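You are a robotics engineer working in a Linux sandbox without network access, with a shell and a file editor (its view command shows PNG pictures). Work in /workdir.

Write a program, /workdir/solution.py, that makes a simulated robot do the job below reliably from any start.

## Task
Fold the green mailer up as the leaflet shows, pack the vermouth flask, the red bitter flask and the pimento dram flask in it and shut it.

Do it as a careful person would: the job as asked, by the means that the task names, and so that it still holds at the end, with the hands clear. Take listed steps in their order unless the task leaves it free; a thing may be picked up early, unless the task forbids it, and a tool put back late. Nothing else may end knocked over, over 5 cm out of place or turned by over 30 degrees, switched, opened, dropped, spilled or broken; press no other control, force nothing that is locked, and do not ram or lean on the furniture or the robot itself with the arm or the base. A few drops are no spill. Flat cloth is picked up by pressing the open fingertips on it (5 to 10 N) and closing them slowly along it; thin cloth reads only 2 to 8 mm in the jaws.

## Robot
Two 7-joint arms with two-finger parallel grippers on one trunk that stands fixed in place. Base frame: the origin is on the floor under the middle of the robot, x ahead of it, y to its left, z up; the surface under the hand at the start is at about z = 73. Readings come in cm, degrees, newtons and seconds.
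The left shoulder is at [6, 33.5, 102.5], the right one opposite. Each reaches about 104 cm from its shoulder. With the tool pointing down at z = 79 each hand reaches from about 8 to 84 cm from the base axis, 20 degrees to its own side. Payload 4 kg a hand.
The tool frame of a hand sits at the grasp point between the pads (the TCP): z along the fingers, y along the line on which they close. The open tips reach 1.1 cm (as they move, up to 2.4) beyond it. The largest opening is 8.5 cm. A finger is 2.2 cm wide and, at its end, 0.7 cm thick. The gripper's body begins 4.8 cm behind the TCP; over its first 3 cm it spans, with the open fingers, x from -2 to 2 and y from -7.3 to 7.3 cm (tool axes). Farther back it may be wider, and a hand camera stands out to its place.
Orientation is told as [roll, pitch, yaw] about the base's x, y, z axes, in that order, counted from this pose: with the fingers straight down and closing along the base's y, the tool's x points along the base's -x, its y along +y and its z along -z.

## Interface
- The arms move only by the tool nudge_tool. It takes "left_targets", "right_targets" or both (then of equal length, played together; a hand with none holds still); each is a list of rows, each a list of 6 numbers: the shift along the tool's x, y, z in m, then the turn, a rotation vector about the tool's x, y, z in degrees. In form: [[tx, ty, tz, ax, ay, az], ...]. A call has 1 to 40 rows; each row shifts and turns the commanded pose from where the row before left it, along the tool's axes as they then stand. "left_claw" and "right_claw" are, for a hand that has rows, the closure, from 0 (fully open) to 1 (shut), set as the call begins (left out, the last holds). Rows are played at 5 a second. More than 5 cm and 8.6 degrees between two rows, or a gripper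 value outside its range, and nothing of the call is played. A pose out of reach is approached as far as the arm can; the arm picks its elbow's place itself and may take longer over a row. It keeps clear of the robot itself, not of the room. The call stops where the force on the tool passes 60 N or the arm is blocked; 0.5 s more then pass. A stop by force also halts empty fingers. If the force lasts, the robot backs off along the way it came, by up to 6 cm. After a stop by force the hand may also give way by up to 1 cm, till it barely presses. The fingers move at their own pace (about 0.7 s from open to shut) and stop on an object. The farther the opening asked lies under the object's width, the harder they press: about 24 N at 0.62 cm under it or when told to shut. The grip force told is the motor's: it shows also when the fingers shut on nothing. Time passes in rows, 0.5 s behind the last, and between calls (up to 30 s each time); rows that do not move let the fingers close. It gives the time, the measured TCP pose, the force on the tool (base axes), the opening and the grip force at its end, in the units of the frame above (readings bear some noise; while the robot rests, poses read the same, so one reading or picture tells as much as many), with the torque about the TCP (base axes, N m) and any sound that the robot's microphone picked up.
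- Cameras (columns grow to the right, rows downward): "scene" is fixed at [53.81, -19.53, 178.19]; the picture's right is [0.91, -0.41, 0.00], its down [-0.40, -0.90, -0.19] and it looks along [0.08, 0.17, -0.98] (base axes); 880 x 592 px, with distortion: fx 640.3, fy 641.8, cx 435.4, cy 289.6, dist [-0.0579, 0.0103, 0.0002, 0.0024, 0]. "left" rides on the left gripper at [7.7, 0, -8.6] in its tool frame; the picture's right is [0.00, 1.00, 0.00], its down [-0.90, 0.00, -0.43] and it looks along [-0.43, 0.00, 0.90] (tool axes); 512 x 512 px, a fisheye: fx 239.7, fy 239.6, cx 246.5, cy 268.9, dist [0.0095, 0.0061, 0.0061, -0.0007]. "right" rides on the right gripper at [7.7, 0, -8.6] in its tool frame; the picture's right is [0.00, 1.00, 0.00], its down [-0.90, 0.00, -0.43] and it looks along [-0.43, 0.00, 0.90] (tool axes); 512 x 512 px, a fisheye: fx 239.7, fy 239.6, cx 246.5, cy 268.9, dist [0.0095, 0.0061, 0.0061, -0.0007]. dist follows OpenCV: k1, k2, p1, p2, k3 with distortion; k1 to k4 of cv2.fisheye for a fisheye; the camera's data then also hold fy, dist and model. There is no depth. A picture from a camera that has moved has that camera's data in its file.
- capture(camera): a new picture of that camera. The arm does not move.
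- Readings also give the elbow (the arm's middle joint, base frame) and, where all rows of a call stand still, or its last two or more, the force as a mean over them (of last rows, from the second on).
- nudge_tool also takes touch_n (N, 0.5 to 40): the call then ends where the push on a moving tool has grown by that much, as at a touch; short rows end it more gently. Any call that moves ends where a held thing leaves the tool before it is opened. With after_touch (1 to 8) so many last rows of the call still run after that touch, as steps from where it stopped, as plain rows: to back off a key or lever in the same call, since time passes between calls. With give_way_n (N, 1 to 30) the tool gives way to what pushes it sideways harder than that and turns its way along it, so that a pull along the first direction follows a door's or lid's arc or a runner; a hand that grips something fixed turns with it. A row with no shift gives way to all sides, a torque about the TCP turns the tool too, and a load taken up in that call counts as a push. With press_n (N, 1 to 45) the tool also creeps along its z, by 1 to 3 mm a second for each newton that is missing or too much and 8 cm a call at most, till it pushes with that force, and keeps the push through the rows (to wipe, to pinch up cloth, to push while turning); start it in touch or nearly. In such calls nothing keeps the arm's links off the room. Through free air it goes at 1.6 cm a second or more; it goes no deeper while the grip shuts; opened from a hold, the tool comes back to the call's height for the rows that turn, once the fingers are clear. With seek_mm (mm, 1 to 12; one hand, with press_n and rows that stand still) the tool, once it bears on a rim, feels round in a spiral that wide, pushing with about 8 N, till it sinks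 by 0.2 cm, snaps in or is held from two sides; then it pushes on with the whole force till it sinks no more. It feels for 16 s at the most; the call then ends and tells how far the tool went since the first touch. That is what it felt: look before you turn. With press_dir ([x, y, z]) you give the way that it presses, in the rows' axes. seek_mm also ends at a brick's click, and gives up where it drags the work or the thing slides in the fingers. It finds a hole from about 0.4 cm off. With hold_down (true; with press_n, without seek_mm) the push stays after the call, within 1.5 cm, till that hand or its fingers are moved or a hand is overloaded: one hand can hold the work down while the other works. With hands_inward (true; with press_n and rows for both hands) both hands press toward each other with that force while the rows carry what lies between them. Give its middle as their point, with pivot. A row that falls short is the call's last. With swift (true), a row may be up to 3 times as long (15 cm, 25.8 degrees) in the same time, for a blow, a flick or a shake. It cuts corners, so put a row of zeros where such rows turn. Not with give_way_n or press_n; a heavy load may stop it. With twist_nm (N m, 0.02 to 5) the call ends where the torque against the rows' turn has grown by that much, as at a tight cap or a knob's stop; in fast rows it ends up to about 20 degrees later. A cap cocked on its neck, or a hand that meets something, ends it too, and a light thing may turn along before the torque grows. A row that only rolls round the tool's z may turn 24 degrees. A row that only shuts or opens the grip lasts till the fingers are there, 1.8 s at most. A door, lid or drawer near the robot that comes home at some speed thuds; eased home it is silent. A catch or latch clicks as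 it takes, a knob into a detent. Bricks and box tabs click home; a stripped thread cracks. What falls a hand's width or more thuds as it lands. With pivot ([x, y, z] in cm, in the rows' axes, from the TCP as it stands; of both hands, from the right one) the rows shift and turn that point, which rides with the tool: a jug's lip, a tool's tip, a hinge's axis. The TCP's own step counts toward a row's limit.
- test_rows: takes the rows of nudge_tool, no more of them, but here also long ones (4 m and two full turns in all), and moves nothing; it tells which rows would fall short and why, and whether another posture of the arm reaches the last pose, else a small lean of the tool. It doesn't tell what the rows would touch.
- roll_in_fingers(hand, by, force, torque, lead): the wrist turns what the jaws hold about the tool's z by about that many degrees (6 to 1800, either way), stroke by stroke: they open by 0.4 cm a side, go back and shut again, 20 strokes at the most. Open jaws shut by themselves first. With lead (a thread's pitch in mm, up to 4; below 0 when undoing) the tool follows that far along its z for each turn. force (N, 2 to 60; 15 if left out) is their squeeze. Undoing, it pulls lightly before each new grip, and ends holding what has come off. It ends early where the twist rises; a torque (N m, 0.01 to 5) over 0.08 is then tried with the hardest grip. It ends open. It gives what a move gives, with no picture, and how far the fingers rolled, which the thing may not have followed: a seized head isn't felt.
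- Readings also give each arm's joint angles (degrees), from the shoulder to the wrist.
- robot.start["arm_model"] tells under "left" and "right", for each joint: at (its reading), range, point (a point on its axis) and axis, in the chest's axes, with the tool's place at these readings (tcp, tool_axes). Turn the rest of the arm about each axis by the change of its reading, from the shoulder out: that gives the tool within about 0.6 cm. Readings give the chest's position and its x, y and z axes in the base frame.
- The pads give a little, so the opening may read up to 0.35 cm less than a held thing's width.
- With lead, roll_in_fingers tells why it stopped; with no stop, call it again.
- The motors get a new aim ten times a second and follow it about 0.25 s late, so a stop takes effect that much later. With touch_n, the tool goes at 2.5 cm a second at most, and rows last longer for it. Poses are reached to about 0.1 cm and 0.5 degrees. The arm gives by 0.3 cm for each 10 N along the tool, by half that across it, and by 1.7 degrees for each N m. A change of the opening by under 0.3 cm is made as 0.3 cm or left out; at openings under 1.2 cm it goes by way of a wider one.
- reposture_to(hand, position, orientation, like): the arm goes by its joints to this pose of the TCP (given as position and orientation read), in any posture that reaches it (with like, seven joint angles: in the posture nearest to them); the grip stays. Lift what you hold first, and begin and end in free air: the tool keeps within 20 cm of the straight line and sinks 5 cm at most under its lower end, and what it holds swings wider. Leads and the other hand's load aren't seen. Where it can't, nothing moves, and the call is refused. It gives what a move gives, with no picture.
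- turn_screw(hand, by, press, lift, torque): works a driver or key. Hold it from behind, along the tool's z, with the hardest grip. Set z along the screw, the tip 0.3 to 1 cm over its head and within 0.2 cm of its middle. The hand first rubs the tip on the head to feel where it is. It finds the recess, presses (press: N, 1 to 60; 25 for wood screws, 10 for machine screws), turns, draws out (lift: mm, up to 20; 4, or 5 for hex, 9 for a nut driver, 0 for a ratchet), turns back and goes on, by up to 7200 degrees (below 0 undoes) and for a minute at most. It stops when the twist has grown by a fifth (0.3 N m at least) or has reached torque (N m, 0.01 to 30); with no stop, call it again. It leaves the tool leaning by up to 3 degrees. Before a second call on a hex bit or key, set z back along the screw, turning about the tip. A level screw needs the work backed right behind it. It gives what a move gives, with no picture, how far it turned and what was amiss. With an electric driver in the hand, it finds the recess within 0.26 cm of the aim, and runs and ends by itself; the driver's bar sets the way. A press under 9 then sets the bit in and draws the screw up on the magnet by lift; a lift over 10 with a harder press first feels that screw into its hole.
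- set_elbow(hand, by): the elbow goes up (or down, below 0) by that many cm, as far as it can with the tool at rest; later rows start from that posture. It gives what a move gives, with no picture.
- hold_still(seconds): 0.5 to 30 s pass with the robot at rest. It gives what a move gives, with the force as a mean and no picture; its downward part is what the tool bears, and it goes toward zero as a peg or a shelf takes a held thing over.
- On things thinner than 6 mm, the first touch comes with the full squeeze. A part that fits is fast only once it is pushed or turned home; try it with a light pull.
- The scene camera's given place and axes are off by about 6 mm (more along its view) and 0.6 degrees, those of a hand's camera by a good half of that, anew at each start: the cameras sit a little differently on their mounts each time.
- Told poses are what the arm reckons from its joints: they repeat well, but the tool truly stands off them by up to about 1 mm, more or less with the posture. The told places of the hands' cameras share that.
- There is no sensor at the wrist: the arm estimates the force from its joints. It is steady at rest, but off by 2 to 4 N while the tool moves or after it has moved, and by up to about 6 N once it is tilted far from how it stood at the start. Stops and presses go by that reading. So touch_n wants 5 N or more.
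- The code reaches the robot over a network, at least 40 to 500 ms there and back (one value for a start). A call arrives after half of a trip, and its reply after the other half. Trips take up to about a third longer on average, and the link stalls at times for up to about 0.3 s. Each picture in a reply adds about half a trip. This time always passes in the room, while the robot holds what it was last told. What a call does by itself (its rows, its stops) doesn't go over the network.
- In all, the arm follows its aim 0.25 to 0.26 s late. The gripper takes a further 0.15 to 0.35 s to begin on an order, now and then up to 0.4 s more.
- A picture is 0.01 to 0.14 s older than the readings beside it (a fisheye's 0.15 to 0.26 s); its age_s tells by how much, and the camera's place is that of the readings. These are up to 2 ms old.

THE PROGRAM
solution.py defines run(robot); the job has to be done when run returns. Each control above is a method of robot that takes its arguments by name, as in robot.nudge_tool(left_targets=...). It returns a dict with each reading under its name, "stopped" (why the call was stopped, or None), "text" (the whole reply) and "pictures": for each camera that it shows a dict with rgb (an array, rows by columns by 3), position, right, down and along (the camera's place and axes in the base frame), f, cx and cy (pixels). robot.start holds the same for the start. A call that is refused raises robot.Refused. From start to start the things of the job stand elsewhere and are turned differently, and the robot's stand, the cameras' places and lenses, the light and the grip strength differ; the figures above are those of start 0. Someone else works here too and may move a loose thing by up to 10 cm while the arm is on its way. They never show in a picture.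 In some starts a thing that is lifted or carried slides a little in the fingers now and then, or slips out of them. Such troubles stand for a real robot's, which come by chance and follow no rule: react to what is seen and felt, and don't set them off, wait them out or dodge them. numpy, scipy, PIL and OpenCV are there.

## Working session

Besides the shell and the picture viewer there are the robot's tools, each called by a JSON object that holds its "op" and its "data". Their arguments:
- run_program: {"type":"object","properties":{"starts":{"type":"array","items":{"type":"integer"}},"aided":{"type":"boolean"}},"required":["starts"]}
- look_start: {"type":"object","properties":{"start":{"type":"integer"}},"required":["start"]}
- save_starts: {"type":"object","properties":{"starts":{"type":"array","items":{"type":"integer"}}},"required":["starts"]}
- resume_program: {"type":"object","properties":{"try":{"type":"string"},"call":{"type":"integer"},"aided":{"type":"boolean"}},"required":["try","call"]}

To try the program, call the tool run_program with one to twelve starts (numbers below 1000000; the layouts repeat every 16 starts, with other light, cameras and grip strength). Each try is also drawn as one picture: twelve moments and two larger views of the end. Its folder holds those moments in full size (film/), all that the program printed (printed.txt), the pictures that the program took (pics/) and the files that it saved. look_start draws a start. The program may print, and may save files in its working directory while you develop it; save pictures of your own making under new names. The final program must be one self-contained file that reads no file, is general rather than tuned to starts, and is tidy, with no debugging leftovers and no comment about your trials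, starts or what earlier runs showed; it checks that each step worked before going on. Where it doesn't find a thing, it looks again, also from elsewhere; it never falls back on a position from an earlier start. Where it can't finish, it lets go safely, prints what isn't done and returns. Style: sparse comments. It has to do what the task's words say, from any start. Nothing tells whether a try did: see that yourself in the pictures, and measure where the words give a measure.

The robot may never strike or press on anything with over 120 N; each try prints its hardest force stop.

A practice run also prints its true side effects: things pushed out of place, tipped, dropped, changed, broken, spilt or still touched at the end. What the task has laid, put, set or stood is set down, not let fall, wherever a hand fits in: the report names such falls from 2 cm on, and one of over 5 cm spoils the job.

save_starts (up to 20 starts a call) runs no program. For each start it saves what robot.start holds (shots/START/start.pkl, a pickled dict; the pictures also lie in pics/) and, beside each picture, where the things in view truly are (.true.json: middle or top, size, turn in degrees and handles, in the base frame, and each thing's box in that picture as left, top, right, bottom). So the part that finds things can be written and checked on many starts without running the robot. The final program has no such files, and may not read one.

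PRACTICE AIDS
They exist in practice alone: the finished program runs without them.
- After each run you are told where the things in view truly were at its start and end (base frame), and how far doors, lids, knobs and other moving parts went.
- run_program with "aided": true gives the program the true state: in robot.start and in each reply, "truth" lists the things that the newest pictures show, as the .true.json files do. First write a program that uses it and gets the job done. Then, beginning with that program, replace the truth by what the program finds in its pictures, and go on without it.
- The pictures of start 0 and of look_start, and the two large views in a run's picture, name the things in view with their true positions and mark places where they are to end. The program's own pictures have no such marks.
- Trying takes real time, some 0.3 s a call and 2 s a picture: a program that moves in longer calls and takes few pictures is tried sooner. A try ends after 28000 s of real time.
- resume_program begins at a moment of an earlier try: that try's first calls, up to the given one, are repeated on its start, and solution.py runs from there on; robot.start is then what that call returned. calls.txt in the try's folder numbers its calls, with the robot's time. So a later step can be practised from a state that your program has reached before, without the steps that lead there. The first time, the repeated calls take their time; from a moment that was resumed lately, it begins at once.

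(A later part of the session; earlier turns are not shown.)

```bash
        entry = self.sweep(s, turn, crease, -1, 3.6, [-35])[0]
        self.arms.travel(s, [tip((19 * s, 0, 12), turn), shifted(entry, 5 * s * X + Z), entry], 0)
        path = self.sweep(s, turn, crease, -1, 3.6, np.linspace(-15, 162, 14))
        self.arms.move(s, [shifted(pose, y * Y) for pose, y in zip(path, np.linspace(-0.3, 0.7, 14))])
        self.arms.wait(6)
        self.rest(s, *self.sweep(s, turn, crease, -1, 3.6, np.linspace(150, 70, 5)),
                  tip((17.5 * s, 0, 11), turn))
        self.unpin_wall(-s)

    def lid_top(self):
        """The middle of the crease between lid and tuck."""
        hinge = np.array([0, 5.9, 0.15]) + rot(X, self.box["back"]) @ (5.5 * Y)
        return hinge + rot(X, self.box["back"] + self.box["lid"]) @ (11.45 * Y)

    def fold_tuck(self, attempt):
        """Turns the tuck over in a pinch from the side, then creases it between the jaws."""
        arms, side_on = self.arms, lean(RIGHT, 72, CAM_IN[RIGHT])
        self.pin_wall(LEFT)
        crease = self.lid_top()

        def pinching(angle, x=5.4):
            point, turn = tip((x, 0, 2.9), side_on, 0.3)
            return crease + rot(X, angle) @ point, rot(X, angle) @ turn

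        def astride(width, z):
            return tip((2, crease[1] + 0.2 - width / 2, z), CAM_IN[RIGHT], width)

        if self.box["tuck"] < 45:
            start = self.box["back"] + self.box["lid"] + self.box["tuck"] - 90
            arms.travel(RIGHT, [tip((20, 0, 19), lean(RIGHT, 65, rot(Z, -45) @ CAM_FRONT)),
                                pinching(start, 16), pinching(start)], 5.1)
            arms.move(RIGHT, [pinching(start)] * 4, 0)
            arms.move(RIGHT, [pinching(a) for a in np.linspace(start, 122, 17)])
            arms.wait(4)
            arms.move(RIGHT, [pinching(a) for a in np.linspace(115, 75, 6)])
            arms.move(RIGHT, [pinching(75)] * 3, 2.1)
            arms.travel(RIGHT, [pinching(75, 18)])
        arms.travel(RIGHT, [tip((18, 0, 24), lean(RIGHT, 30, rot(Z, -45) @ CAM_FRONT)),
                            astride(3.8, 24), astride(3.8, 20)], 3.8)
        arms.move(RIGHT, [astride(3.8, 16.5), astride(3.8, 14), astride(2.6, 13.2)])
        arms.move(RIGHT, [astride(2.6, 13.2), astride(2.6, 13.2), astride(1.4, 13)], 2.6)
        arms.move(RIGHT, [astride(1.4, 13)] + [astride(0.7, 13)] * 3, 0)
        arms.wait(6)
        arms.move(RIGHT, [astride(0.7, 13.5), astride(4, 14.5), astride(JAWS, 14.6), astride(JAWS, 14.6)], JAWS)
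        self.rest(RIGHT, astride(JAWS, 25), tip((18, 0, 25), CAM_IN[RIGHT]))
        self.unpin_wall(LEFT)

    def shut_lid(self, attempt):
        """The far finger swings the lid down while the near one steers the tuck in."""
        arms, hinge = self.arms, np.array([2, 6.05, 5.65])

        def on_lid(angle, tilt, width, radius=9.0):
            point = hinge + rot(X, angle) @ (0, 0.15, radius) - rot(X, tilt) @ Y * width / 2
            return tip(point, rot(X, tilt) @ CAM_IN[RIGHT], width)

        def swinging(angles):
            return [on_lid(a, np.interp(a, (30, 60), (0, 22)), JAWS) for a in angles]

        self.pin_wall(LEFT)
        start = self.box["back"] + self.box["lid"] - 90
        entry = swinging([start - 6])[0]
        arms.travel(RIGHT, [tip((18, 0, 25), CAM_IN[RIGHT]), shifted(entry, 9 * Z), entry], JAWS)
        arms.move(RIGHT, swinging(np.linspace(start, max(start, 50), 8)))
        self.unpin_wall(LEFT)
        arms.move(RIGHT, swinging((55, 60)))
        for width in (4.5, 3.2):
            arms.move(RIGHT, [on_lid(60, 22, width)] * 2, width)
        arms.move(RIGHT, [on_lid(a, a - 38, 3.2) for a in (64, 68, 73)])
        arms.move(RIGHT, [on_lid(73, 35, 5)] * 2, 5)
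        arms.move(RIGHT, [on_lid(74, 10, 5), on_lid(76, -5, 5), on_lid(84, -12, 5)])
        arms.move(RIGHT, [on_lid(84, -12, w) for w in (3, 1, 0)] + [on_lid(85, 0, 0, 9.5)], 0)
        arms.move(RIGHT, [on_lid(91, 0, 0, 9.5)])
        arms.press(RIGHT, arms.pose(RIGHT), (35, 42, 45)[attempt], rows=8)
        arms.wait(2)
        arms.let_up(RIGHT)
        self.rest(RIGHT, *(shifted(arms.pose(RIGHT), z * Z) for z in (1, 3, 6, 16)))

    # ------------------------------------------------------------ the whole

    def prepare(self):
        self.survey()
        self.clear_way()
        self.raise_right(20)
        self.arms.travel(RIGHT, self.arms.spin_to(RIGHT, self.arms.local(
            (frame_of(self.site)[0] + (0, -28, 24), rot(Z, -90) @ CAM_FRONT))))
        self.keep_in_place(1.2, 3)
        self.calibrate()

    def steps(self):
        def angle(name):
            return self.box[name]

        def ears(s):
            names = [f"{SIDE[s]} {wall} ear" for wall in ("front", "back")]
            self.attempt(f"fold the {SIDE[s]} ears in", lambda n: self.fold_ears(s, n),
                         [{names[0]: 90, names[1]: 90, "front": 70, "back": 70}],
                         lambda: min(map(angle, names)) > 60)

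        def side(s):
            outer, top, inner = (f"{SIDE[s]} {name}" for name in ("outer", "top", "inner"))
            self.attempt(f"raise the {SIDE[s]} wall", lambda n: self.lift_side(s, n),
                         [{outer: 45}], lambda: angle(outer) > 25)
            self.attempt(f"roll the {SIDE[s]} wall in", lambda n: self.roll_side(s, n),
                         [{outer: 90, top: 90, inner: 90, "front": 87, "back": 87},
                          {outer: 52, top: 55, inner: 45, "front": 80, "back": 80}],
                         lambda: angle(outer) > 82 and angle(top) + angle(inner) > 150, tries=1)

        def wing(s):
            name = SIDE[s] + " wing"
            self.attempt(f"fold the {SIDE[s]} wing in", lambda n: self.fold_wing(s, n),
                         [{name: 95}], lambda: angle(name) > 80)

        return [
            self.prepare,
            lambda: self.attempt("break the back crease", self.break_back_crease,
                                 [{"back": 17}], lambda: angle("back") > 10),
            lambda: self.attempt("fold the back wall up", self.fold_back_wall,
                                 [{"back": 77}], lambda: angle("back") > 62),
            lambda: self.attempt("fold the front wall up", self.fold_front_wall,
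                                 [{"front": 77}, {"front": 14}], lambda: angle("front") > 62),
            lambda: ears(LEFT), lambda: ears(RIGHT),
            lambda: side(RIGHT), lambda: side(LEFT),
            self.pack,
            lambda: wing(LEFT), lambda: wing(RIGHT),
            lambda: self.attempt("fold the tuck", self.fold_tuck,
                                 [{"tuck": 100}, {"tuck": 60}], lambda: angle("tuck") > 85),
            lambda: self.attempt("shut the lid", self.shut_lid,
                                 [{"lid": 90}, {"lid": 55}], lambda: angle("lid") > 84),
        ]


def run(robot):
    job = Job(robot)
    try:
        for step in job.steps():
            step()
    except (Failed, robot.Refused) as trouble:
        print(f"Not done: {trouble}")
        job.withdraw()
E
python3 - <<'E'
p='/workdir/dev/p2_vision.py';s=open(p).read()
s=s.replace('''def refine(views''','''def relocate(views, state):
    """Coarse fit of the pose after the mailer has been moved."""
    shifts = np.arange(-12, 13, 3)
    guesses = [{**state, "x": state["x"] + dx, "y": state["y"] + dy, "yaw": state["yaw"] + turn}
               for dx in shifts for dy in shifts for turn in (0, -20, 20)]
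    return search(views, max(guesses, key=lambda guess: agreement(views, guess)),
                  {"x": 3, "y": 3, "yaw": 16}, rounds=4)


def refine(views''')
open(p,'w').write(s)
E
cat > debug.py <<'E'


# ================= DEV ONLY
import pickle, sys, traceback
SHORT={'front':'F','back':'B','lid':'L','tuck':'T'}
TRUE={'front':'front wall','back':'back wall','lid':'lid','tuck':'tuck flap'}
for _s in ('left','right'):
    for _a,_b,_c in (('front ear','front ear','fe'),('back ear','back ear','be'),('outer','outer wall','o'),('top','wall top','t'),('inner','inner wall','i'),('wing','lid wing','w')):
        SHORT[f'{_s} {_a}']=_s[0]+_c;TRUE[f'{_s} {_a}']=f'{_s} {_b}'
class Dev:
    def __init__(s,robot):
        s.r=robot;s.start=robot.start;s.Refused=robot.Refused;s.n=N0;s.log=open('log.txt','w');s.T={};s.seen={};s.shown={};s.job=None;s.upd(robot.start);s.pics=[];s.looks=open('looks.pkl','wb')
    def upd(s,r):
        t={x['name']:x for x in r.get('truth',[])};s.T.update(t);s.seen.update(t)
    def P(s,*a): print(*a,file=s.log,flush=True)
    def angles(s,T): return {k:T['green mailer '+v]['now'] for k,v in TRUE.items() if 'green mailer '+v in T}
    def changes(s):
        o=[]
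        for k,v in s.angles(s.T).items():
            if abs(v-s.shown.get(k,0))>=2.5: s.shown[k]=v;o.append('%s=%.0f'%(SHORT[k],v))
        for k,t in s.T.items():
            if k=='green mailer' or 'flask' in k:
                v=np.array([*t['centre'],t['yaw'],t.get('tilt',0)],float)
                if k not in s.shown or np.max(np.abs(v-s.shown[k])/(.35,.35,.5,2,4))>1:
                    s.shown[k]=v;o.append('%s(%.1f,%.1f,%.1f y%.0f t%.0f)'%(k[0].upper() if 'flask' in k else 'box',*v))
        return ' '.join(o)
    def __getattr__(s,name):
        def call(**k):
            r=getattr(s.r,name)(**k);s.n+=1;s.upd(r)
            f=sys._getframe(1)
            while f and (f.f_locals.get('self').__class__.__name__=='Arms' or f.f_code.co_name in('view','views','haul','<listcomp>','<lambda>','rest')): f=f.f_back
            o='%d %s:%d'%(s.n,f.f_code.co_name,f.f_lineno)
            if name=='capture':
                s.pics.append((k['camera'],s.n));c=s.changes()
                if c: s.P(o,'cap',c)
                return r
            a=s.job.arms
            for h in ('left','right'):
                if h+'_targets' in k:
                    o+=' %s %.1f,%.1f,%.1f f%.0f,%.0f,%.0f w%.1f'%(h[0],*(a.turn.T@(r[h+'_position']-a.origin)),*(a.turn.T@r[h+'_ft_force']),r[h+'_gripper_width'])
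                    if r[h+'_grasp_force']>12 and r[h+'_gripper_width']>0.2: o+=' g%.0f'%r[h+'_grasp_force']
            ex=[l for l in r['text'].split('\n') if not l.startswith(('left_','right_','time','chest','left joints','right joints','stopped'))]
            st=r['stopped'] or ''
            st='TOUCH' if 'as much as was asked' in st else 'LEFT' if 'held thing left' in st else 'STOP '+st if st else ''
            s.P(o,'|',s.changes(),st,*ex);s.time=r['time']
            return r
        return call
    def report(s,tag,*extra):
        j=s.job;m=s.seen.get('green mailer');o='## %s n=%d t=%.0f sup %.2f'%(tag,s.n,getattr(s,'time',0),getattr(j,'support',0))
        if m and j.box: o+=' err %.2f,%.2f,%.1f'%(j.box['x']-m['centre'][0],j.box['y']-m['centre'][1],wrap(j.box['yaw']-m['yaw']))
        A=s.angles(s.seen)
        if j.box: o+=' '+' '.join('%s %.0f/%s'%(SHORT[k],j.box[k],'%.0f'%A[k] if k in A else '?') for k in SHORT if (abs(j.box[k]-A[k])>4 if k in A else False) or any(k in g for g in extra))
        s.P(o)
        pickle.dump(dict(tag=tag,n=s.n,pics=s.pics,truth=s.seen,guesses=extra,box=j.box,site=j.site,mounts=dict(j.mounts),flasks=dict(j.flasks),table=j.table,aim=dict(j.arms.aim)),s.looks);s.looks.flush()
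        s.pics=[];s.seen={}
def _wrap(name):
    f=getattr(Job,name)
    def g(self,*a):
        self.robot.seen={} if name!='survey' else self.robot.seen
        try: return f(self,*a)
        finally: self.robot.report(name,*a)
    setattr(Job,name,g)
for _n in ('look','survey','calibrate'): _wrap(_n)
def run(robot):
    global print
    d=Dev(robot);job=d.job=Job(d);_p=print
    def print(*a,**k):
        if k: _p(*a,**k)
        else: _p('>>',*a,file=d.log,flush=True)
    if STATE:
        st=pickle.loads(STATE);job.mounts.update(st['mounts']);job.site=st['site'];job.flasks=st['flasks'];job.table=st['table'];job.adopt(st['box'])
    try:
        if CUSTOM: CUSTOM(job)
        for i,step in list(enumerate(job.steps()))[FIRST:LAST]:
            d.P('==== step',i,'from call',d.n);step()
            if i==0: d.P('site',job.site)
        d.P('==== END at',d.n)
    except Exception as e:
        d.P('==== FAILED',repr(e),traceback.format_exc()[-700:] if not isinstance(e,Failed) else '')
        try: job.withdraw()
        except Exception as e: d.P(repr(e))
E
cat > build.py <<'E'
#!/usr/bin/env python3
# build.py [final] | [first last] [run_dir call] [custom.py]
import sys,pickle,glob
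a=sys.argv[1:];D='/workdir/dev/'
src=''.join(open(D+f).read() for f in ('p1_geom.py','p2_vision.py','p3_arms.py','p4_job.py'))
if a[:1]!=['final']:
    first,last=(int(a[0]),int(a[1])) if a else (0,99);state=None;n0=0;custom='CUSTOM=None\n'
    if len(a)>3:
        n0=int(a[3]);f=open(glob.glob('/workdir/runs/'+a[2]+'*')[0]+'/looks.pkl','rb');L=[]
        try:
            while True: L.append(pickle.load(f))
        except EOFError: pass
        st=[l for l in L if l['n']<=n0][-1];st.pop('truth');state=pickle.dumps(st)
    if len(a)>4: custom=open(D+a[4]).read()
    src+=open(D+'debug.py').read()+f'FIRST,LAST,N0={first},{last},{n0}\nSTATE={state!r}\n'+custom
open('/workdir/solution.py','w').write(src);compile(src,'solution.py','exec');print(len(src.split('\n')),'lines')
E
chmod +x build.py; ./build.py 0 4; cat > t6.py <<'E'
from v import *
exec(open('/workdir/dev/p3_arms.py').read()+open('/workdir/dev/p4_job.py').read())
class R:
    def __init__(s,k): s.start=pickle.load(open(f'/workdir/shots/{k}/start.pkl','rb'))
out=[]
for k in range(16):
    j=Job(R(k));t=time.time();j.survey();room=j.keep_out();im=np.dstack([j.table*70]*3).astype(np.uint8);im[room==0]+=np.uint8((0,0,60));im[footprint({**FLAT,**j.site})>0]+=np.uint8((0,80,0))
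    parked=[]
    def ln(kind,col):
        _,at,h=j.flasks[kind];e=cells(at+np.outer((-2.3,2.3),rot(Z,h)[:,0]));cv2.line(im,tuple(e[0]),tuple(e[1]),col,7)
    for kind in j.flasks: ln(kind,(255,255,255))
    j.haul=lambda p:0;j.set_down=lambda p,w:0
    def carry(kind,put): put(kind);parked.append(kind[0]);ln(kind,(0,255,255))
    j.carry=carry;j.clear_way()
    print(k,j.site,parked,'%.0fs'%(time.time()-t))
    out.append(cv2.copyMakeBorder(im.transpose(1,0,2)[::-1,::-1],2,2,2,2,0,value=(0,0,255)))
sheet(out,4)
E
python3 t6.py
```

```text
1341 lines
0 {'x': np.float64(54.5), 'y': 10, 'yaw': -90} ['v', 'p'] 5s
1 {'x': np.float64(42.5), 'y': 15, 'yaw': -90} ['r', 'v', 'p'] 5s
2 {'x': np.float64(44.5), 'y': 15, 'yaw': -90} ['r'] 5s
3 {'x': np.float64(39.0), 'y': 15, 'yaw': -90} ['v', 'p', 'r'] 5s
4 {'x': np.float64(39.0), 'y': 15, 'yaw': -90} ['r', 'p', 'v'] 5s
5 {'x': np.float64(41.5), 'y': 15, 'yaw': -90} ['v'] 5s
6 {'x': np.float64(43.0), 'y': 15, 'yaw': -90} ['v', 'p'] 5s
7 {'x': np.float64(40.0), 'y': 15, 'yaw': -90} ['p', 'v'] 5s
8 {'x': np.float64(44.5), 'y': 15, 'yaw': -90} ['r', 'v'] 5s
9 {'x': np.float64(43.0), 'y': 15, 'yaw': -90} ['v', 'p', 'r'] 5s
10 {'x': np.float64(43.0), 'y': 15, 'yaw': -90} ['v', 'p', 'r'] 5s
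11 {'x': np.float64(43.0), 'y': 15, 'yaw': -90} ['v', 'p', 'r'] 5s
12 {'x': np.float64(42.0), 'y': 15, 'yaw': -90} ['r'] 5s
13 {'x': np.float64(43.0), 'y': 15, 'yaw': -90} ['p', 'r'] 5s
14 {'x': np.float64(41.5), 'y': 15, 'yaw': -90} ['r', 'v'] 5s
15 {'x': np.float64(42.0), 'y': 15, 'yaw': -90} ['p'] 5s
```

View /workdir/pics/a.jpg

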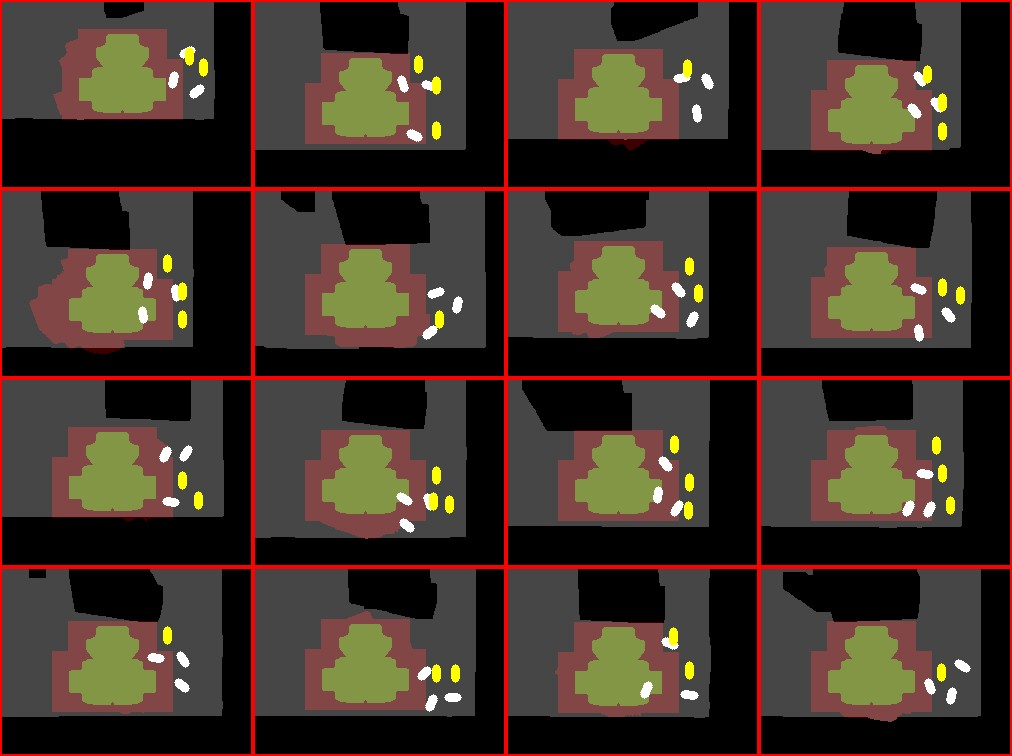

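```bash
cd /workdir/dev; wc -l p*.py debug.py build.py; cat p1_geom.py
```

```text
  110 p1_geom.py
  268 p2_vision.py
  154 p3_arms.py
  724 p4_job.py
   81 debug.py
   16 build.py
 1353 total
"""Folds the mailer blank into a box, packs the three flasks in it and shuts it.

Lengths are in cm and angles in degrees. The mailer's frame has its origin on the table under
the middle of the base panel, Y toward the lid and X to the right as seen from the front wall.
"""
import math

import cv2
import numpy as np
from scipy.optimize import least_squares
from scipy.spatial.transform import Rotation

X, Y, Z = np.eye(3)
LEFT, RIGHT = -1, 1
SIDE = {LEFT: "left", RIGHT: "right"}
TABLE = 73.0
CARD = 0.3


class Failed(Exception):
    """A step did not work."""


def unit(v):
    return np.asarray(v, float) / np.linalg.norm(v)


def rot(axis, angle):
    return cv2.Rodrigues(unit(axis) * math.radians(angle))[0]


def rotvec(turn):
    return Rotation.from_matrix(turn).as_rotvec(degrees=True)


def wrap(angle):
    return (angle + 180) % 360 - 180


def cos_sin(angle):
    return math.cos(math.radians(angle)), math.sin(math.radians(angle))


# ---------------------------------------------------------------- the mailer

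def mirrored(half):
    return half + [(-x, y) for x, y in reversed(half)]


def cutting_pattern():
    """Each panel's parent, a point on its crease, the way it extends and its corners."""
    panels = {
        "base": (None, None, None, mirrored([(9.8, -5.9), (9.8, 5.9)])),
        "front": ("base", (0, -5.9), -Y, mirrored(
            [(0, -10.2), (0.8, -10.55), (1.15, -11.35), (9.5, -11.35), (9.5, -5.9)])),
        "back": ("base", (0, 5.9), Y, mirrored([(9.5, 5.9), (9.5, 11.4)])),
        "lid": ("back", (0, 11.4), Y, mirrored([(8.7, 11.4), (8.7, 22.85)])),
        "tuck": ("lid", (0, 22.85), Y, mirrored(
            [(8.15, 22.85), (8.15, 25.8), (7.85, 26.7), (7.2, 27.35), (6.2, 27.65)])),
    }
    ear = [(9.5, 6.25), (14.95, 6.25), (14.95, 9.55), (12.6, 10.95), (9.5, 11.15)]
    for s, side in SIDE.items():
        for name, parent, corners in (
            ("front ear", "front", [(x, -y) for x, y in ear]),
            ("back ear", "back", ear),
            ("outer", "base", [(9.8, -6), (15.35, -6), (15.35, 6), (9.8, 6)]),
            ("top", side + " outer", [(15.35, -5.6), (16, -5.6), (16, 5.6), (15.35, 5.6)]),
            ("inner", side + " top", [(16, -5.55), (21.35, -5.25), (21.35, 5.25), (16, 5.55)]),
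            ("wing", "lid", [(8.7, 11.65), (9.8, 12.05), (10.8, 12.85), (11.7, 13.85),
                             (13.2, 16.4), (13.25, 20.55), (8.7, 22.15)]),
        ):
            corners = [(s * x, y) for x, y in corners]
            panels[f"{side} {name}"] = (parent, corners[0], s * X, corners)
    return panels


def rim_points(corners, step=0.7):
    """Points all round a panel, anticlockwise."""
    ring = np.array(corners, float)
    if cv2.contourArea(ring.astype(np.float32), oriented=True) < 0:
        ring = ring[::-1]
    points = np.vstack([np.linspace(a, b, math.ceil(np.linalg.norm(b - a) / step), endpoint=False)
                        for a, b in zip(ring, np.roll(ring, -1, axis=0))])
    return np.column_stack([points, np.full(len(points), CARD / 2)])


PANELS = cutting_pattern()
RIMS = {name: rim_points(panel[3]) for name, panel in PANELS.items()}
RIM_ENDS = np.cumsum([len(rim) for rim in RIMS.values()])
FLAT = {name: 0.0 for name in PANELS if name != "base"}


def frame_of(state):
    return np.array([state["x"], state["y"], TABLE]), rot(Z, state["yaw"])


def rims_of(state):
    """Rim points and their panels' normals in the base frame, for a pose and crease angles."""
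    placed = {"base": frame_of(state)}
    for name in FLAT:
        parent, crease, way, _ = PANELS[name]
        shift, turn = placed[parent]
        crease = np.array([*crease, CARD / 2])
        fold = rot((way[1], -way[0], 0), state[name])
        placed[name] = shift + turn @ (crease - fold @ crease), turn @ fold
    points = np.vstack([RIMS[n] @ placed[n][1].T + placed[n][0] for n in PANELS])
    normals = np.repeat([placed[n][1][:, 2] for n in PANELS], np.diff(RIM_ENDS, prepend=0), axis=0)
    return points, normals
```

```bash
cd /workdir/dev; cat p2_vision.py
```

```text
# ---------------------------------------------------------------- pictures

def sample(image, pixels):
    pixels = pixels.astype(np.float32)
    return cv2.remap(image, pixels[..., 0], pixels[..., 1], cv2.INTER_LINEAR)


class View:
    """A picture, with its pixels told apart as green card, wood or neither."""

    def __init__(self, camera, picture, mounts):
        self.camera, self.picture, self.mounts = camera, picture, mounts
        self.place = np.array(picture["position"], float)
        self.axes = np.column_stack([picture[k] for k in ("right", "down", "along")])
        rgb = cv2.GaussianBlur(np.asarray(picture["rgb"], np.float32), (0, 0), 0.7)
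        red, green, blue = np.moveaxis(np.log(rgb + 5), 2, 0)
        self.colour = np.dstack([0.35 * green, red - green, blue - green])
        warm, light = red - blue, rgb[..., 1]
        self.green = np.where(warm < 0.95, np.clip((2 * green - red - blue) / 0.66, 0, 1), 0)
        wood_warm = np.percentile(warm[(light > 55) & (self.green < 0.3)], 70)
        wood = (warm > 0.62 * wood_warm) & (warm < wood_warm + 0.3) & (self.green < 0.4)
        self.wood = (wood & (light > 0.36 * np.median(light[wood & (light > 55)]))).astype(np.float32)
        self.votes = (self.green > 0.5) - self.wood

    def project(self, points):
        mount = self.mounts[self.camera]
        local = ((points - self.place) @ self.axes - mount[:3]) @ cv2.Rodrigues(np.radians(mount[3:]))[0]
        x, y, z = np.moveaxis(local, -1, 0)
        k = self.picture["dist"]
        if self.picture["model"] == "fisheye":
            r = np.hypot(x, y) + 1e-9
            t = np.minimum(np.arctan2(r, z), 1.5)
            t = t * (1 + t**2 * (k[0] + t**2 * (k[1] + t**2 * (k[2] + t**2 * k[3]))))
            u, v = x * t / r, y * t / r
        else:
            a, b = x / z, y / z
            q = a * a + b * b
            gain = 1 + q * (k[0] + q * (k[1] + q * k[4]))
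            u = a * gain + 2 * k[2] * a * b + k[3] * (q + 2 * a * a)
            v = b * gain + 2 * k[3] * a * b + k[2] * (q + 2 * b * b)
        p = self.picture
        return np.stack([p["f"] * u + p["cx"], p["fy"] * v + p["cy"]], -1)

    def faces(self, rims):
        """Which face of the card each rim point shows to the camera."""
        points, normals = rims
        return np.sign(np.einsum("ij,ij->i", self.place - points, normals))[:, None]

    def outline(self, rims, faces):
        return self.project(rims[0] + rims[1] * faces * CARD / 2)

    def silhouette(self, pixels):
        mask = np.zeros(self.green.shape, np.uint8)
        for ring in np.split(np.rint(pixels * 8).astype(np.int32), RIM_ENDS[:-1]):
            cv2.fillPoly(mask, [ring], 1, shift=3)
        return mask

    def agreement(self, rims):
        """Green less wood under the model, in square cm."""
        mask = self.silhouette(self.outline(rims, self.faces(rims)))
        scale = np.linalg.norm(rims[0][:RIM_ENDS[0]].mean(0) - self.place) / self.picture["f"]
        return cv2.mean(self.votes, mask)[0] * cv2.countNonZero(mask) * scale**2

    def edges(self, rims, reach):
        """Pairs points of the model's silhouette with the nearest edge from green to wood."""
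        faces = self.faces(rims)
        pixels = self.outline(rims, faces)
        mask = self.silhouette(pixels).astype(np.float32)
        ahead = np.vstack([np.roll(ring, -1, 0) - np.roll(ring, 1, 0)
                           for ring in np.split(pixels, RIM_ENDS[:-1])])
        out = ahead[:, ::-1] * (-1, 1) * faces / (np.linalg.norm(ahead, axis=1, keepdims=True) + 1e-9)
        steps = np.arange(-reach - 3, reach + 3.1, 0.5)
        lines = pixels[:, None] + steps[None, :, None] * out[:, None]
        covered, middle = sample(mask, lines), len(steps) // 2
        on_edge = (covered[:, middle + 4:middle + 7].max(1) < 0.1) & (covered[:, middle - 5] > 0.9)
        green, wood = sample(self.green, lines), sample(self.wood, lines)
        inside, outside = green[:, :-11], green[:, 11:]
        level = (inside + outside) / 2
        before, after = green[:, 5:-6] - level, green[:, 6:-5] - level
        found = (inside > 0.55) & (wood[:, 11:] > 0.9) & (before >= 0) & (after < 0)
        offset = np.where(found, steps[5:-6] + 0.5 * before / np.maximum(before - after, 1e-6), 99)
        offset = offset[np.arange(len(offset)), np.abs(offset).argmin(1)]
        paired = on_edge & (offset < 99)
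        wrong = (wood[:, middle - 6] > 0.9) | (green[:, middle + 6] > 0.7)
        return {"index": np.flatnonzero(paired), "faces": faces[paired], "out": out[paired],
                "target": (pixels + offset[:, None] * out)[paired],
                "close": int(np.sum(on_edge & (np.abs(offset) < 2))),
                "wrong": int(np.sum(on_edge & wrong & (np.abs(offset) >= 2)))}


def agreement(views, state):
    rims = rims_of(state)
    return sum(view.agreement(rims) for view in views)


def search(views, state, spans, rounds=3):
    """Coarse fit: tries each free value over its span in turn, then ever nearer."""
    best = agreement(views, state)
    for scale in 0.4 ** np.arange(rounds):
        for name, span in spans.items():
            middle = state[name]
            for change in (0.25, -0.25, 0.5, -0.5, 0.75, -0.75, 1, -1):
                trial = {**state, name: middle + change * span * scale}
                score = agreement(views, trial)
                if score > best + 0.3:
                    state, best = trial, score
    return state


def relocate(views, state):
    """Coarse fit of the pose after the mailer has been moved."""
    shifts = np.arange(-12, 13, 3)
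    guesses = [{**state, "x": state["x"] + dx, "y": state["y"] + dy, "yaw": state["yaw"] + turn}
               for dx in shifts for dy in shifts for turn in (0, -20, 20)]
    return search(views, max(guesses, key=lambda guess: agreement(views, guess)),
                  {"x": 3, "y": 3, "yaw": 16}, rounds=4)


def refine(views, state, spreads, calibrate=False):
    """Fine fit to the edges, also of the cameras' mounts if asked. Gives the state and its support."""
    names, mounts = list(spreads), views[0].mounts
    cameras = sorted({view.camera for view in views}) if calibrate else []
    start = np.array([state[n] for n in names] + [0.0] * 6 * len(cameras))
    spread = np.array([spreads[n] for n in names] + [0.3] * 6 * len(cameras))

    def unpack(values):
        for i, camera in enumerate(cameras):
            mounts[camera] = values[len(names) + 6 * i:][:6].copy()
        return {**state, **dict(zip(names, values))}

    def residuals(values):
        points, normals = rims_of(unpack(values))
        errors = np.concatenate([
            np.sum((view.outline((points[p["index"]], normals[p["index"]]), p["faces"])
                    - p["target"]) * p["out"], axis=1) for view, p in zip(views, pairs)])
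        errors = errors / (1 + (errors / tolerance) ** 2) ** 0.4
        return np.concatenate([errors, (values - start) / spread])

    values = np.concatenate([start[:len(names)], *(mounts[c] for c in cameras)])
    for reach, tolerance in ((9, 4.0), (5, 2.0), (3, 1.0), (3, 1.0)):
        rims = rims_of(unpack(values))
        pairs = [view.edges(rims, reach) for view in views]
        values = least_squares(residuals, values, x_scale=spread, max_nfev=6).x
    close, wrong = (sum(p[key] for p in pairs) for key in ("close", "wrong"))
    return unpack(values), close / (close + wrong + 10)


def grid(origin, turn, half, step):
    """Points of a plane as an image; columns run along its x, rows along its y."""
    xs, ys = (np.arange(-h, h + step / 2, step) for h in half)
    return origin + xs[None, :, None] * turn[:, 0] + ys[:, None, None] * turn[:, 1]


ROOM = grid(np.array([52.0, 8.0, TABLE]), np.eye(3), (46, 62), 0.5)


def table_map(views, layer):
    return np.max([sample(getattr(view, layer), view.project(ROOM)) for view in views], axis=0)


def find_blank(views):
    green = cv2.morphologyEx((table_map(views, "green") > 0.6).astype(np.uint8), cv2.MORPH_OPEN,
                             np.ones((9, 9), np.uint8))
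    count, labels, stats, _ = cv2.connectedComponentsWithStats(green)
    if count < 2:
        return None, 0
    middle = ROOM[labels == 1 + stats[1:, cv2.CC_STAT_AREA].argmax()].mean(0)
    guesses = []
    for yaw in range(-270, 90, 10):
        x, y, _ = middle - rot(Z, yaw) @ (4.3 * Y)
        guesses.append({**FLAT, "x": x, "y": y, "yaw": yaw})
    guesses.sort(key=lambda state: -agreement(views, state))
    found = [search(views, state, {"x": 4, "y": 4, "yaw": 10}) for state in guesses[:4]]
    best = max(found, key=lambda state: agreement(views, state))
    return refine(views, best, {"x": 3, "y": 3, "yaw": 10}, calibrate=True)


# Glass, paper, and band with cap, as View.colour gives them relative to the paper.
FLASKS = {
    "vermouth": ((-0.35, 0.15, -0.1), (0, 0, 0), (-0.2, -0.5, -0.33)),
    "red bitter": ((-0.38, 0.38, -0.08), (0, 0, 0), (-0.35, 0.9, -0.05)),
    "pimento dram": ((-0.32, 0.2, -0.15), (0, 0, 0), (-0.05, 0.18, -0.85)),
}
FLASK_TOP = 2.2
BODY = -1.15


def flask_pattern(heading, step):
    """Where a lying flask shows glass, paper and its own colour; its cap points to heading."""
    plane = grid(np.zeros(3), np.eye(3), (step * round(4.8 / step),) * 2, step) @ rot(Z, heading)
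    along, across = plane[..., 0], np.abs(plane[..., 1])

    def patch(half, low, high):
        return (across <= half) & (along >= low) & (along <= high)

    colour = (patch(1.4, -0.35, 1.15) & ~patch(0.5, -0.3, 0.9)) | patch(0.7, 2.9, 4.05)
    return patch(1.95, -4.15, 1.9) & ~patch(1.6, -3.75, 1.35), patch(1.4, -3.05, -0.65), colour


def match_flasks(view, plane, headings, kinds):
    """Best (score, middle, heading) for each kind of flask whose top lies in this plane."""
    step = np.linalg.norm(plane[0, 1] - plane[0, 0])
    image = sample(view.colour, view.project(plane))
    power = np.sum(image**2, axis=2)
    best = {kind: (0.0, None, 0.0) for kind in kinds}
    for heading in headings:
        parts = np.array(flask_pattern(heading, step), np.float32)
        areas = parts.sum((1, 2))
        sums = np.array([cv2.filter2D(image, -1, part) for part in parts])
        spread = cv2.filter2D(power, -1, parts.sum(0)) - np.sum(sums.sum(0) ** 2, axis=2) / areas.sum()
        for kind in kinds:
            look = np.array(FLASKS[kind], np.float32)
            look -= areas @ look / areas.sum()
            contrast = float(areas @ np.sum(look**2, axis=1))
            shared = np.einsum("pijc,pc->ij", sums, look)
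            score = shared / np.sqrt(contrast * np.maximum(spread, 0.45 * contrast))
            at = np.unravel_index(score.argmax(), score.shape)
            if score[at] > best[kind][0]:
                best[kind] = (float(score[at]), plane[at] - FLASK_TOP * Z, float(heading))
    return best


def focus_flask(view, kind, found, reach=1.5):
    """Sharpens a rough find."""
    _, middle, heading = found
    plane = grid(middle + FLASK_TOP * Z, np.eye(3), (5 + reach,) * 2, 0.125)
    return match_flasks(view, plane, heading + np.arange(-15, 16, 2.5), [kind])[kind]


def find_flasks(views, kinds, plane=None):
    if plane is None:
        plane = grid(np.array([50.0, 0.0, TABLE + FLASK_TOP]), np.eye(3), (36, 52), 0.4)
    best = {}
    for view in views:
        for kind, found in match_flasks(view, plane, range(0, 360, 15), kinds).items():
            found = focus_flask(view, kind, found)
            if found[0] > best.get(kind, (0.78,))[0]:
                best[kind] = found
    return best


def cells(points):
    """Column and row of points of the table in ROOM."""
    return np.rint((points[..., :2] - ROOM[0, 0, :2]) / 0.5).astype(np.int32)


def footprint(state):
    mask = np.zeros(ROOM.shape[:2], np.uint8)
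    for ring in np.split(cells(rims_of(state)[0]), RIM_ENDS[:-1]):
        cv2.fillPoly(mask, [ring], 1)
    return mask


def open_table(views, state):
    """Where the table is bare or under the blank, without holes of a flask's size."""
    bare = cv2.morphologyEx((table_map(views, "wood") > 0.6).astype(np.uint8), cv2.MORPH_OPEN,
                            np.ones((5, 5), np.uint8))
    bare = cv2.morphologyEx(bare | footprint(state), cv2.MORPH_CLOSE, np.ones((17, 17), np.uint8))
    labels = cv2.connectedComponents(bare)[1]
    column, row = cells(frame_of(state)[0])
    return (labels == labels[row, column]).astype(np.uint8)


def clearance(mask):
    """Distance in cm from each cell to the nearest cell outside the mask."""
    return 0.5 * cv2.distanceTransform(mask.astype(np.uint8), cv2.DIST_L2, 5)
```

```bash
cd /workdir/dev; cat p3_arms.py; cat debug.py; cat build.py
```

```text
# ---------------------------------------------------------------- the arms

JAWS = 8.5
SHOULDER = {s: np.array([6.0, -33.5 * s, 102.5]) for s in SIDE}

# Upright hands in the mailer's frame, named by where the hand's camera sticks out.
CAM_FRONT = np.column_stack([-Y, -X, -Z])
CAM_BACK = rot(Z, 180) @ CAM_FRONT
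CAM_IN = {s: rot(Z, -90 * s) @ CAM_FRONT for s in SIDE}


def lean(s, angle, turn):
    """The hand leaning out to its own side."""
    return rot(Y, s * angle) @ turn


def tip_depth(width):
    return math.sqrt(5.7**2 - (width / 2 - 0.6) ** 2) - 3.28


def tip(point, turn, width=0.0):
    """The pose that puts the middle between the fingertips at this point."""
    return np.asarray(point, float) - turn[:, 2] * tip_depth(width), turn


def shifted(pose, by):
    return pose[0] + by, pose[1]


def gap(a, b):
    return np.linalg.norm(a[0] - b[0]), np.linalg.norm(rotvec(a[1].T @ b[1]))


class Arms:
    """Moves the hands through poses given in the mailer's frame."""

    def __init__(self, robot):
        self.robot, self.reply = robot, robot.start
        self.origin, self.turn = np.zeros(3), np.eye(3)
        self.aim = {s: self.measured(s) for s in SIDE}
        self.clicks = 0

    def reading(self, s, name):
        return self.reply[f"{SIDE[s]}_{name}"]

    def measured(self, s):
        turn = Rotation.from_euler("xyz", self.reading(s, "orientation"), degrees=True).as_matrix()
        return np.array(self.reading(s, "position"), float), turn @ np.diag([-1.0, 1.0, -1.0])

    def width(self, s):
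        return self.reading(s, "gripper_width")

    def local(self, pose):
        return self.turn.T @ (pose[0] - self.origin), self.turn.T @ pose[1]

    def pose(self, s):
        return self.local(self.aim[s])

    def note(self, reply):
        self.reply = reply
        self.clicks += sum(line.count("click") for line in reply["text"].splitlines()
                           if line.startswith("heard"))
        return reply["stopped"] or ""

    def wait(self, seconds):
        self.note(self.robot.hold_still(seconds=seconds))

    def fill_in(self, s, path, step):
        poses, last = [], self.aim[s]
        for point, turn in path:
            goal = self.origin + self.turn @ point, self.turn @ turn
            distance, angle = gap(last, goal)
            count = max(1, math.ceil(max(distance / step, angle / 8) - 1e-6))
            spin = np.radians(rotvec(last[1].T @ goal[1]))
            poses += [(last[0] + t * (goal[0] - last[0]), last[1] @ cv2.Rodrigues(t * spin)[0])
                      for t in np.arange(1, count + 1) / count]
            last = goal
        return poses

    def play(self, paths, widths, step=4.0, **options):
        """Plays a path for each hand together and gives why it was stopped, if it was."""
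        poses = {s: self.fill_in(s, path, step) for s, path in paths.items()}
        count = max(len(p) for p in poses.values())
        poses = {s: p + p[-1:] * (count - len(p)) for s, p in poses.items()}
        options.update({SIDE[s] + "_claw": 1 - w / JAWS for s, w in widths.items() if w is not None})
        done = resumed = 0
        while done < count:
            part = {s: p[done:done + 40] for s, p in poses.items()}
            for s in part:
                options[SIDE[s] + "_targets"] = [
                    [*map(float, a[1].T @ (b[0] - a[0]) / 100), *map(float, rotvec(a[1].T @ b[1]))]
                    for a, b in zip([self.aim[s]] + part[s], part[s])]
                self.aim[s] = part[s][-1]
            stopped = self.note(self.robot.nudge_tool(**options))
            if stopped or "press_n" in options:
                self.aim.update({s: self.measured(s) for s in part})
            if not stopped:
                done += 40
            elif "held thing left" in stopped and "press_n" not in options and resumed < 4:
                # Card that springs off a finger is told as a lost load: go on from here.
                resumed += 1
                misses = [[np.dot(gap(self.aim[s], pose), (1, 0.3)) for pose in part[s]] for s in part]
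                done += int(np.argmin(np.sum(misses, axis=0)))
                if any(max(np.divide(gap(self.aim[s], poses[s][done]), (4.9, 8.5))) > 1 for s in part):
                    return stopped
            else:
                return stopped
        return ""

    def move(self, s, path, width=None, **options):
        stopped = self.play({s: path}, {s: width}, **options)
        if stopped and "held thing left" not in stopped:
            raise Failed(f"the {SIDE[s]} hand was {stopped}")

    def settle(self, s):
        """In free air the hand stands where it is aimed; a press may have shifted that aim."""
        distance, angle = gap(self.aim[s], self.measured(s))
        if distance > 0.15 or angle > 0.7:
            self.aim[s] = self.measured(s)
        if distance > 2.5:
            raise Failed(f"the {SIDE[s]} hand fell short")

    def travel(self, s, path, width=None):
        self.move(s, path, width)
        self.settle(s)

    def travel_both(self, path_of, width=None):
        stopped = self.play({s: path_of(s) for s in SIDE}, {s: width for s in SIDE})
        if stopped:
            raise Failed(f"the hands were {stopped}")
        for s in SIDE:
            self.settle(s)

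    def spin_to(self, s, pose):
        """A path between upright poses, round the way that the last joint allows."""
        start = self.pose(s)
        change = (pose[1] @ start[1].T)[:2, 0]
        change = math.degrees(math.atan2(change[1], change[0]))
        here, there = (self.origin + self.turn @ p[0] - SHOULDER[s] for p in (start, pose))
        swing = math.degrees(math.atan2(there[1], there[0]) - math.atan2(here[1], here[0]))
        joint = self.reading(s, "joint angles")[6] + s * (change - swing)
        change -= s * 360 * round(joint / 360)
        return [(start[0] + t * (pose[0] - start[0]), rot(Z, t * change) @ start[1])
                for t in (1 / 3, 2 / 3)] + [pose]

    def press(self, s, pose, force, rows=5, **options):
        self.move(s, [pose] * rows, press_n=force, press_dir=[*map(float, -pose[1][2])], **options)

    def let_up(self, s):
        """Ends a press."""
        self.move(s, [shifted(self.pose(s), Z)])
        self.aim[s] = self.measured(s)




# ================= DEV ONLY
import pickle, sys, traceback
SHORT={'front':'F','back':'B','lid':'L','tuck':'T'}
TRUE={'front':'front wall','back':'back wall','lid':'lid','tuck':'tuck flap'}
for _s in ('left','right'):
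    for _a,_b,_c in (('front ear','front ear','fe'),('back ear','back ear','be'),('outer','outer wall','o'),('top','wall top','t'),('inner','inner wall','i'),('wing','lid wing','w')):
        SHORT[f'{_s} {_a}']=_s[0]+_c;TRUE[f'{_s} {_a}']=f'{_s} {_b}'
class Dev:
    def __init__(s,robot):
        s.r=robot;s.start=robot.start;s.Refused=robot.Refused;s.n=N0;s.log=open('log.txt','w');s.T={};s.seen={};s.shown={};s.job=None;s.upd(robot.start);s.pics=[];s.looks=open('looks.pkl','wb')
    def upd(s,r):
        t={x['name']:x for x in r.get('truth',[])};s.T.update(t);s.seen.update(t)
    def P(s,*a): print(*a,file=s.log,flush=True)
    def angles(s,T): return {k:T['green mailer '+v]['now'] for k,v in TRUE.items() if 'green mailer '+v in T}
    def changes(s):
        o=[]
        for k,v in s.angles(s.T).items():
            if abs(v-s.shown.get(k,0))>=2.5: s.shown[k]=v;o.append('%s=%.0f'%(SHORT[k],v))
        for k,t in s.T.items():
            if k=='green mailer' or 'flask' in k:
                v=np.array([*t['centre'],t['yaw'],t.get('tilt',0)],float)
                if k not in s.shown or np.max(np.abs(v-s.shown[k])/(.35,.35,.5,2,4))>1:
                    s.shown[k]=v;o.append('%s(%.1f,%.1f,%.1f y%.0f t%.0f)'%(k[0].upper() if 'flask' in k else 'box',*v))
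        return ' '.join(o)
    def __getattr__(s,name):
        def call(**k):
            r=getattr(s.r,name)(**k);s.n+=1;s.upd(r)
            f=sys._getframe(1)
            while f and (f.f_locals.get('self').__class__.__name__=='Arms' or f.f_code.co_name in('view','views','haul','<listcomp>','<lambda>','rest')): f=f.f_back
            o='%d %s:%d'%(s.n,f.f_code.co_name,f.f_lineno)
            if name=='capture':
                s.pics.append((k['camera'],s.n));c=s.changes()
                if c: s.P(o,'cap',c)
                return r
            a=s.job.arms
            for h in ('left','right'):
                if h+'_targets' in k:
                    o+=' %s %.1f,%.1f,%.1f f%.0f,%.0f,%.0f w%.1f'%(h[0],*(a.turn.T@(r[h+'_position']-a.origin)),*(a.turn.T@r[h+'_ft_force']),r[h+'_gripper_width'])
                    if r[h+'_grasp_force']>12 and r[h+'_gripper_width']>0.2: o+=' g%.0f'%r[h+'_grasp_force']
            ex=[l for l in r['text'].split('\n') if not l.startswith(('left_','right_','time','chest','left joints','right joints','stopped'))]
            st=r['stopped'] or ''
            st='TOUCH' if 'as much as was asked' in st else 'LEFT' if 'held thing left' in st else 'STOP '+st if st else ''
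            s.P(o,'|',s.changes(),st,*ex);s.time=r['time']
            return r
        return call
    def report(s,tag,*extra):
        j=s.job;m=s.seen.get('green mailer');o='## %s n=%d t=%.0f sup %.2f'%(tag,s.n,getattr(s,'time',0),getattr(j,'support',0))
        if m and j.box: o+=' err %.2f,%.2f,%.1f'%(j.box['x']-m['centre'][0],j.box['y']-m['centre'][1],wrap(j.box['yaw']-m['yaw']))
        A=s.angles(s.seen)
        if j.box: o+=' '+' '.join('%s %.0f/%s'%(SHORT[k],j.box[k],'%.0f'%A[k] if k in A else '?') for k in SHORT if (abs(j.box[k]-A[k])>4 if k in A else False) or any(k in g for g in extra))
        s.P(o)
        pickle.dump(dict(tag=tag,n=s.n,pics=s.pics,truth=s.seen,guesses=extra,box=j.box,site=j.site,mounts=dict(j.mounts),flasks=dict(j.flasks),table=j.table,aim=dict(j.arms.aim)),s.looks);s.looks.flush()
        s.pics=[];s.seen={}
def _wrap(name):
    f=getattr(Job,name)
    def g(self,*a):
        self.robot.seen={} if name!='survey' else self.robot.seen
        try: return f(self,*a)
        finally: self.robot.report(name,*a)
    setattr(Job,name,g)
for _n in ('look','survey','calibrate'): _wrap(_n)
def run(robot):
    global print
    d=Dev(robot);job=d.job=Job(d);_p=print
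    def print(*a,**k):
        if k: _p(*a,**k)
        else: _p('>>',*a,file=d.log,flush=True)
    if STATE:
        st=pickle.loads(STATE);job.mounts.update(st['mounts']);job.site=st['site'];job.flasks=st['flasks'];job.table=st['table'];job.adopt(st['box'])
    try:
        if CUSTOM: CUSTOM(job)
        for i,step in list(enumerate(job.steps()))[FIRST:LAST]:
            d.P('==== step',i,'from call',d.n);step()
            if i==0: d.P('site',job.site)
        d.P('==== END at',d.n)
    except Exception as e:
        d.P('==== FAILED',repr(e),traceback.format_exc()[-700:] if not isinstance(e,Failed) else '')
        try: job.withdraw()
        except Exception as e: d.P(repr(e))
#!/usr/bin/env python3
# build.py [final] | [first last] [run_dir call] [custom.py]
import sys,pickle,glob
a=sys.argv[1:];D='/workdir/dev/'
src=''.join(open(D+f).read() for f in ('p1_geom.py','p2_vision.py','p3_arms.py','p4_job.py'))
if a[:1]!=['final']:
    first,last=(int(a[0]),int(a[1])) if a else (0,99);state=None;n0=0;custom='CUSTOM=None\n'
    if len(a)>3:
        n0=int(a[3]);f=open(glob.glob('/workdir/runs/'+a[2]+'*')[0]+'/looks.pkl','rb');L=[]
        try:
            while True: L.append(pickle.load(f))
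        except EOFError: pass
        st=[l for l in L if l['n']<=n0][-1];st.pop('truth');state=pickle.dumps(st)
    if len(a)>4: custom=open(D+a[4]).read()
    src+=open(D+'debug.py').read()+f'FIRST,LAST,N0={first},{last},{n0}\nSTATE={state!r}\n'+custom
open('/workdir/solution.py','w').write(src);compile(src,'solution.py','exec');print(len(src.split('\n')),'lines')
```

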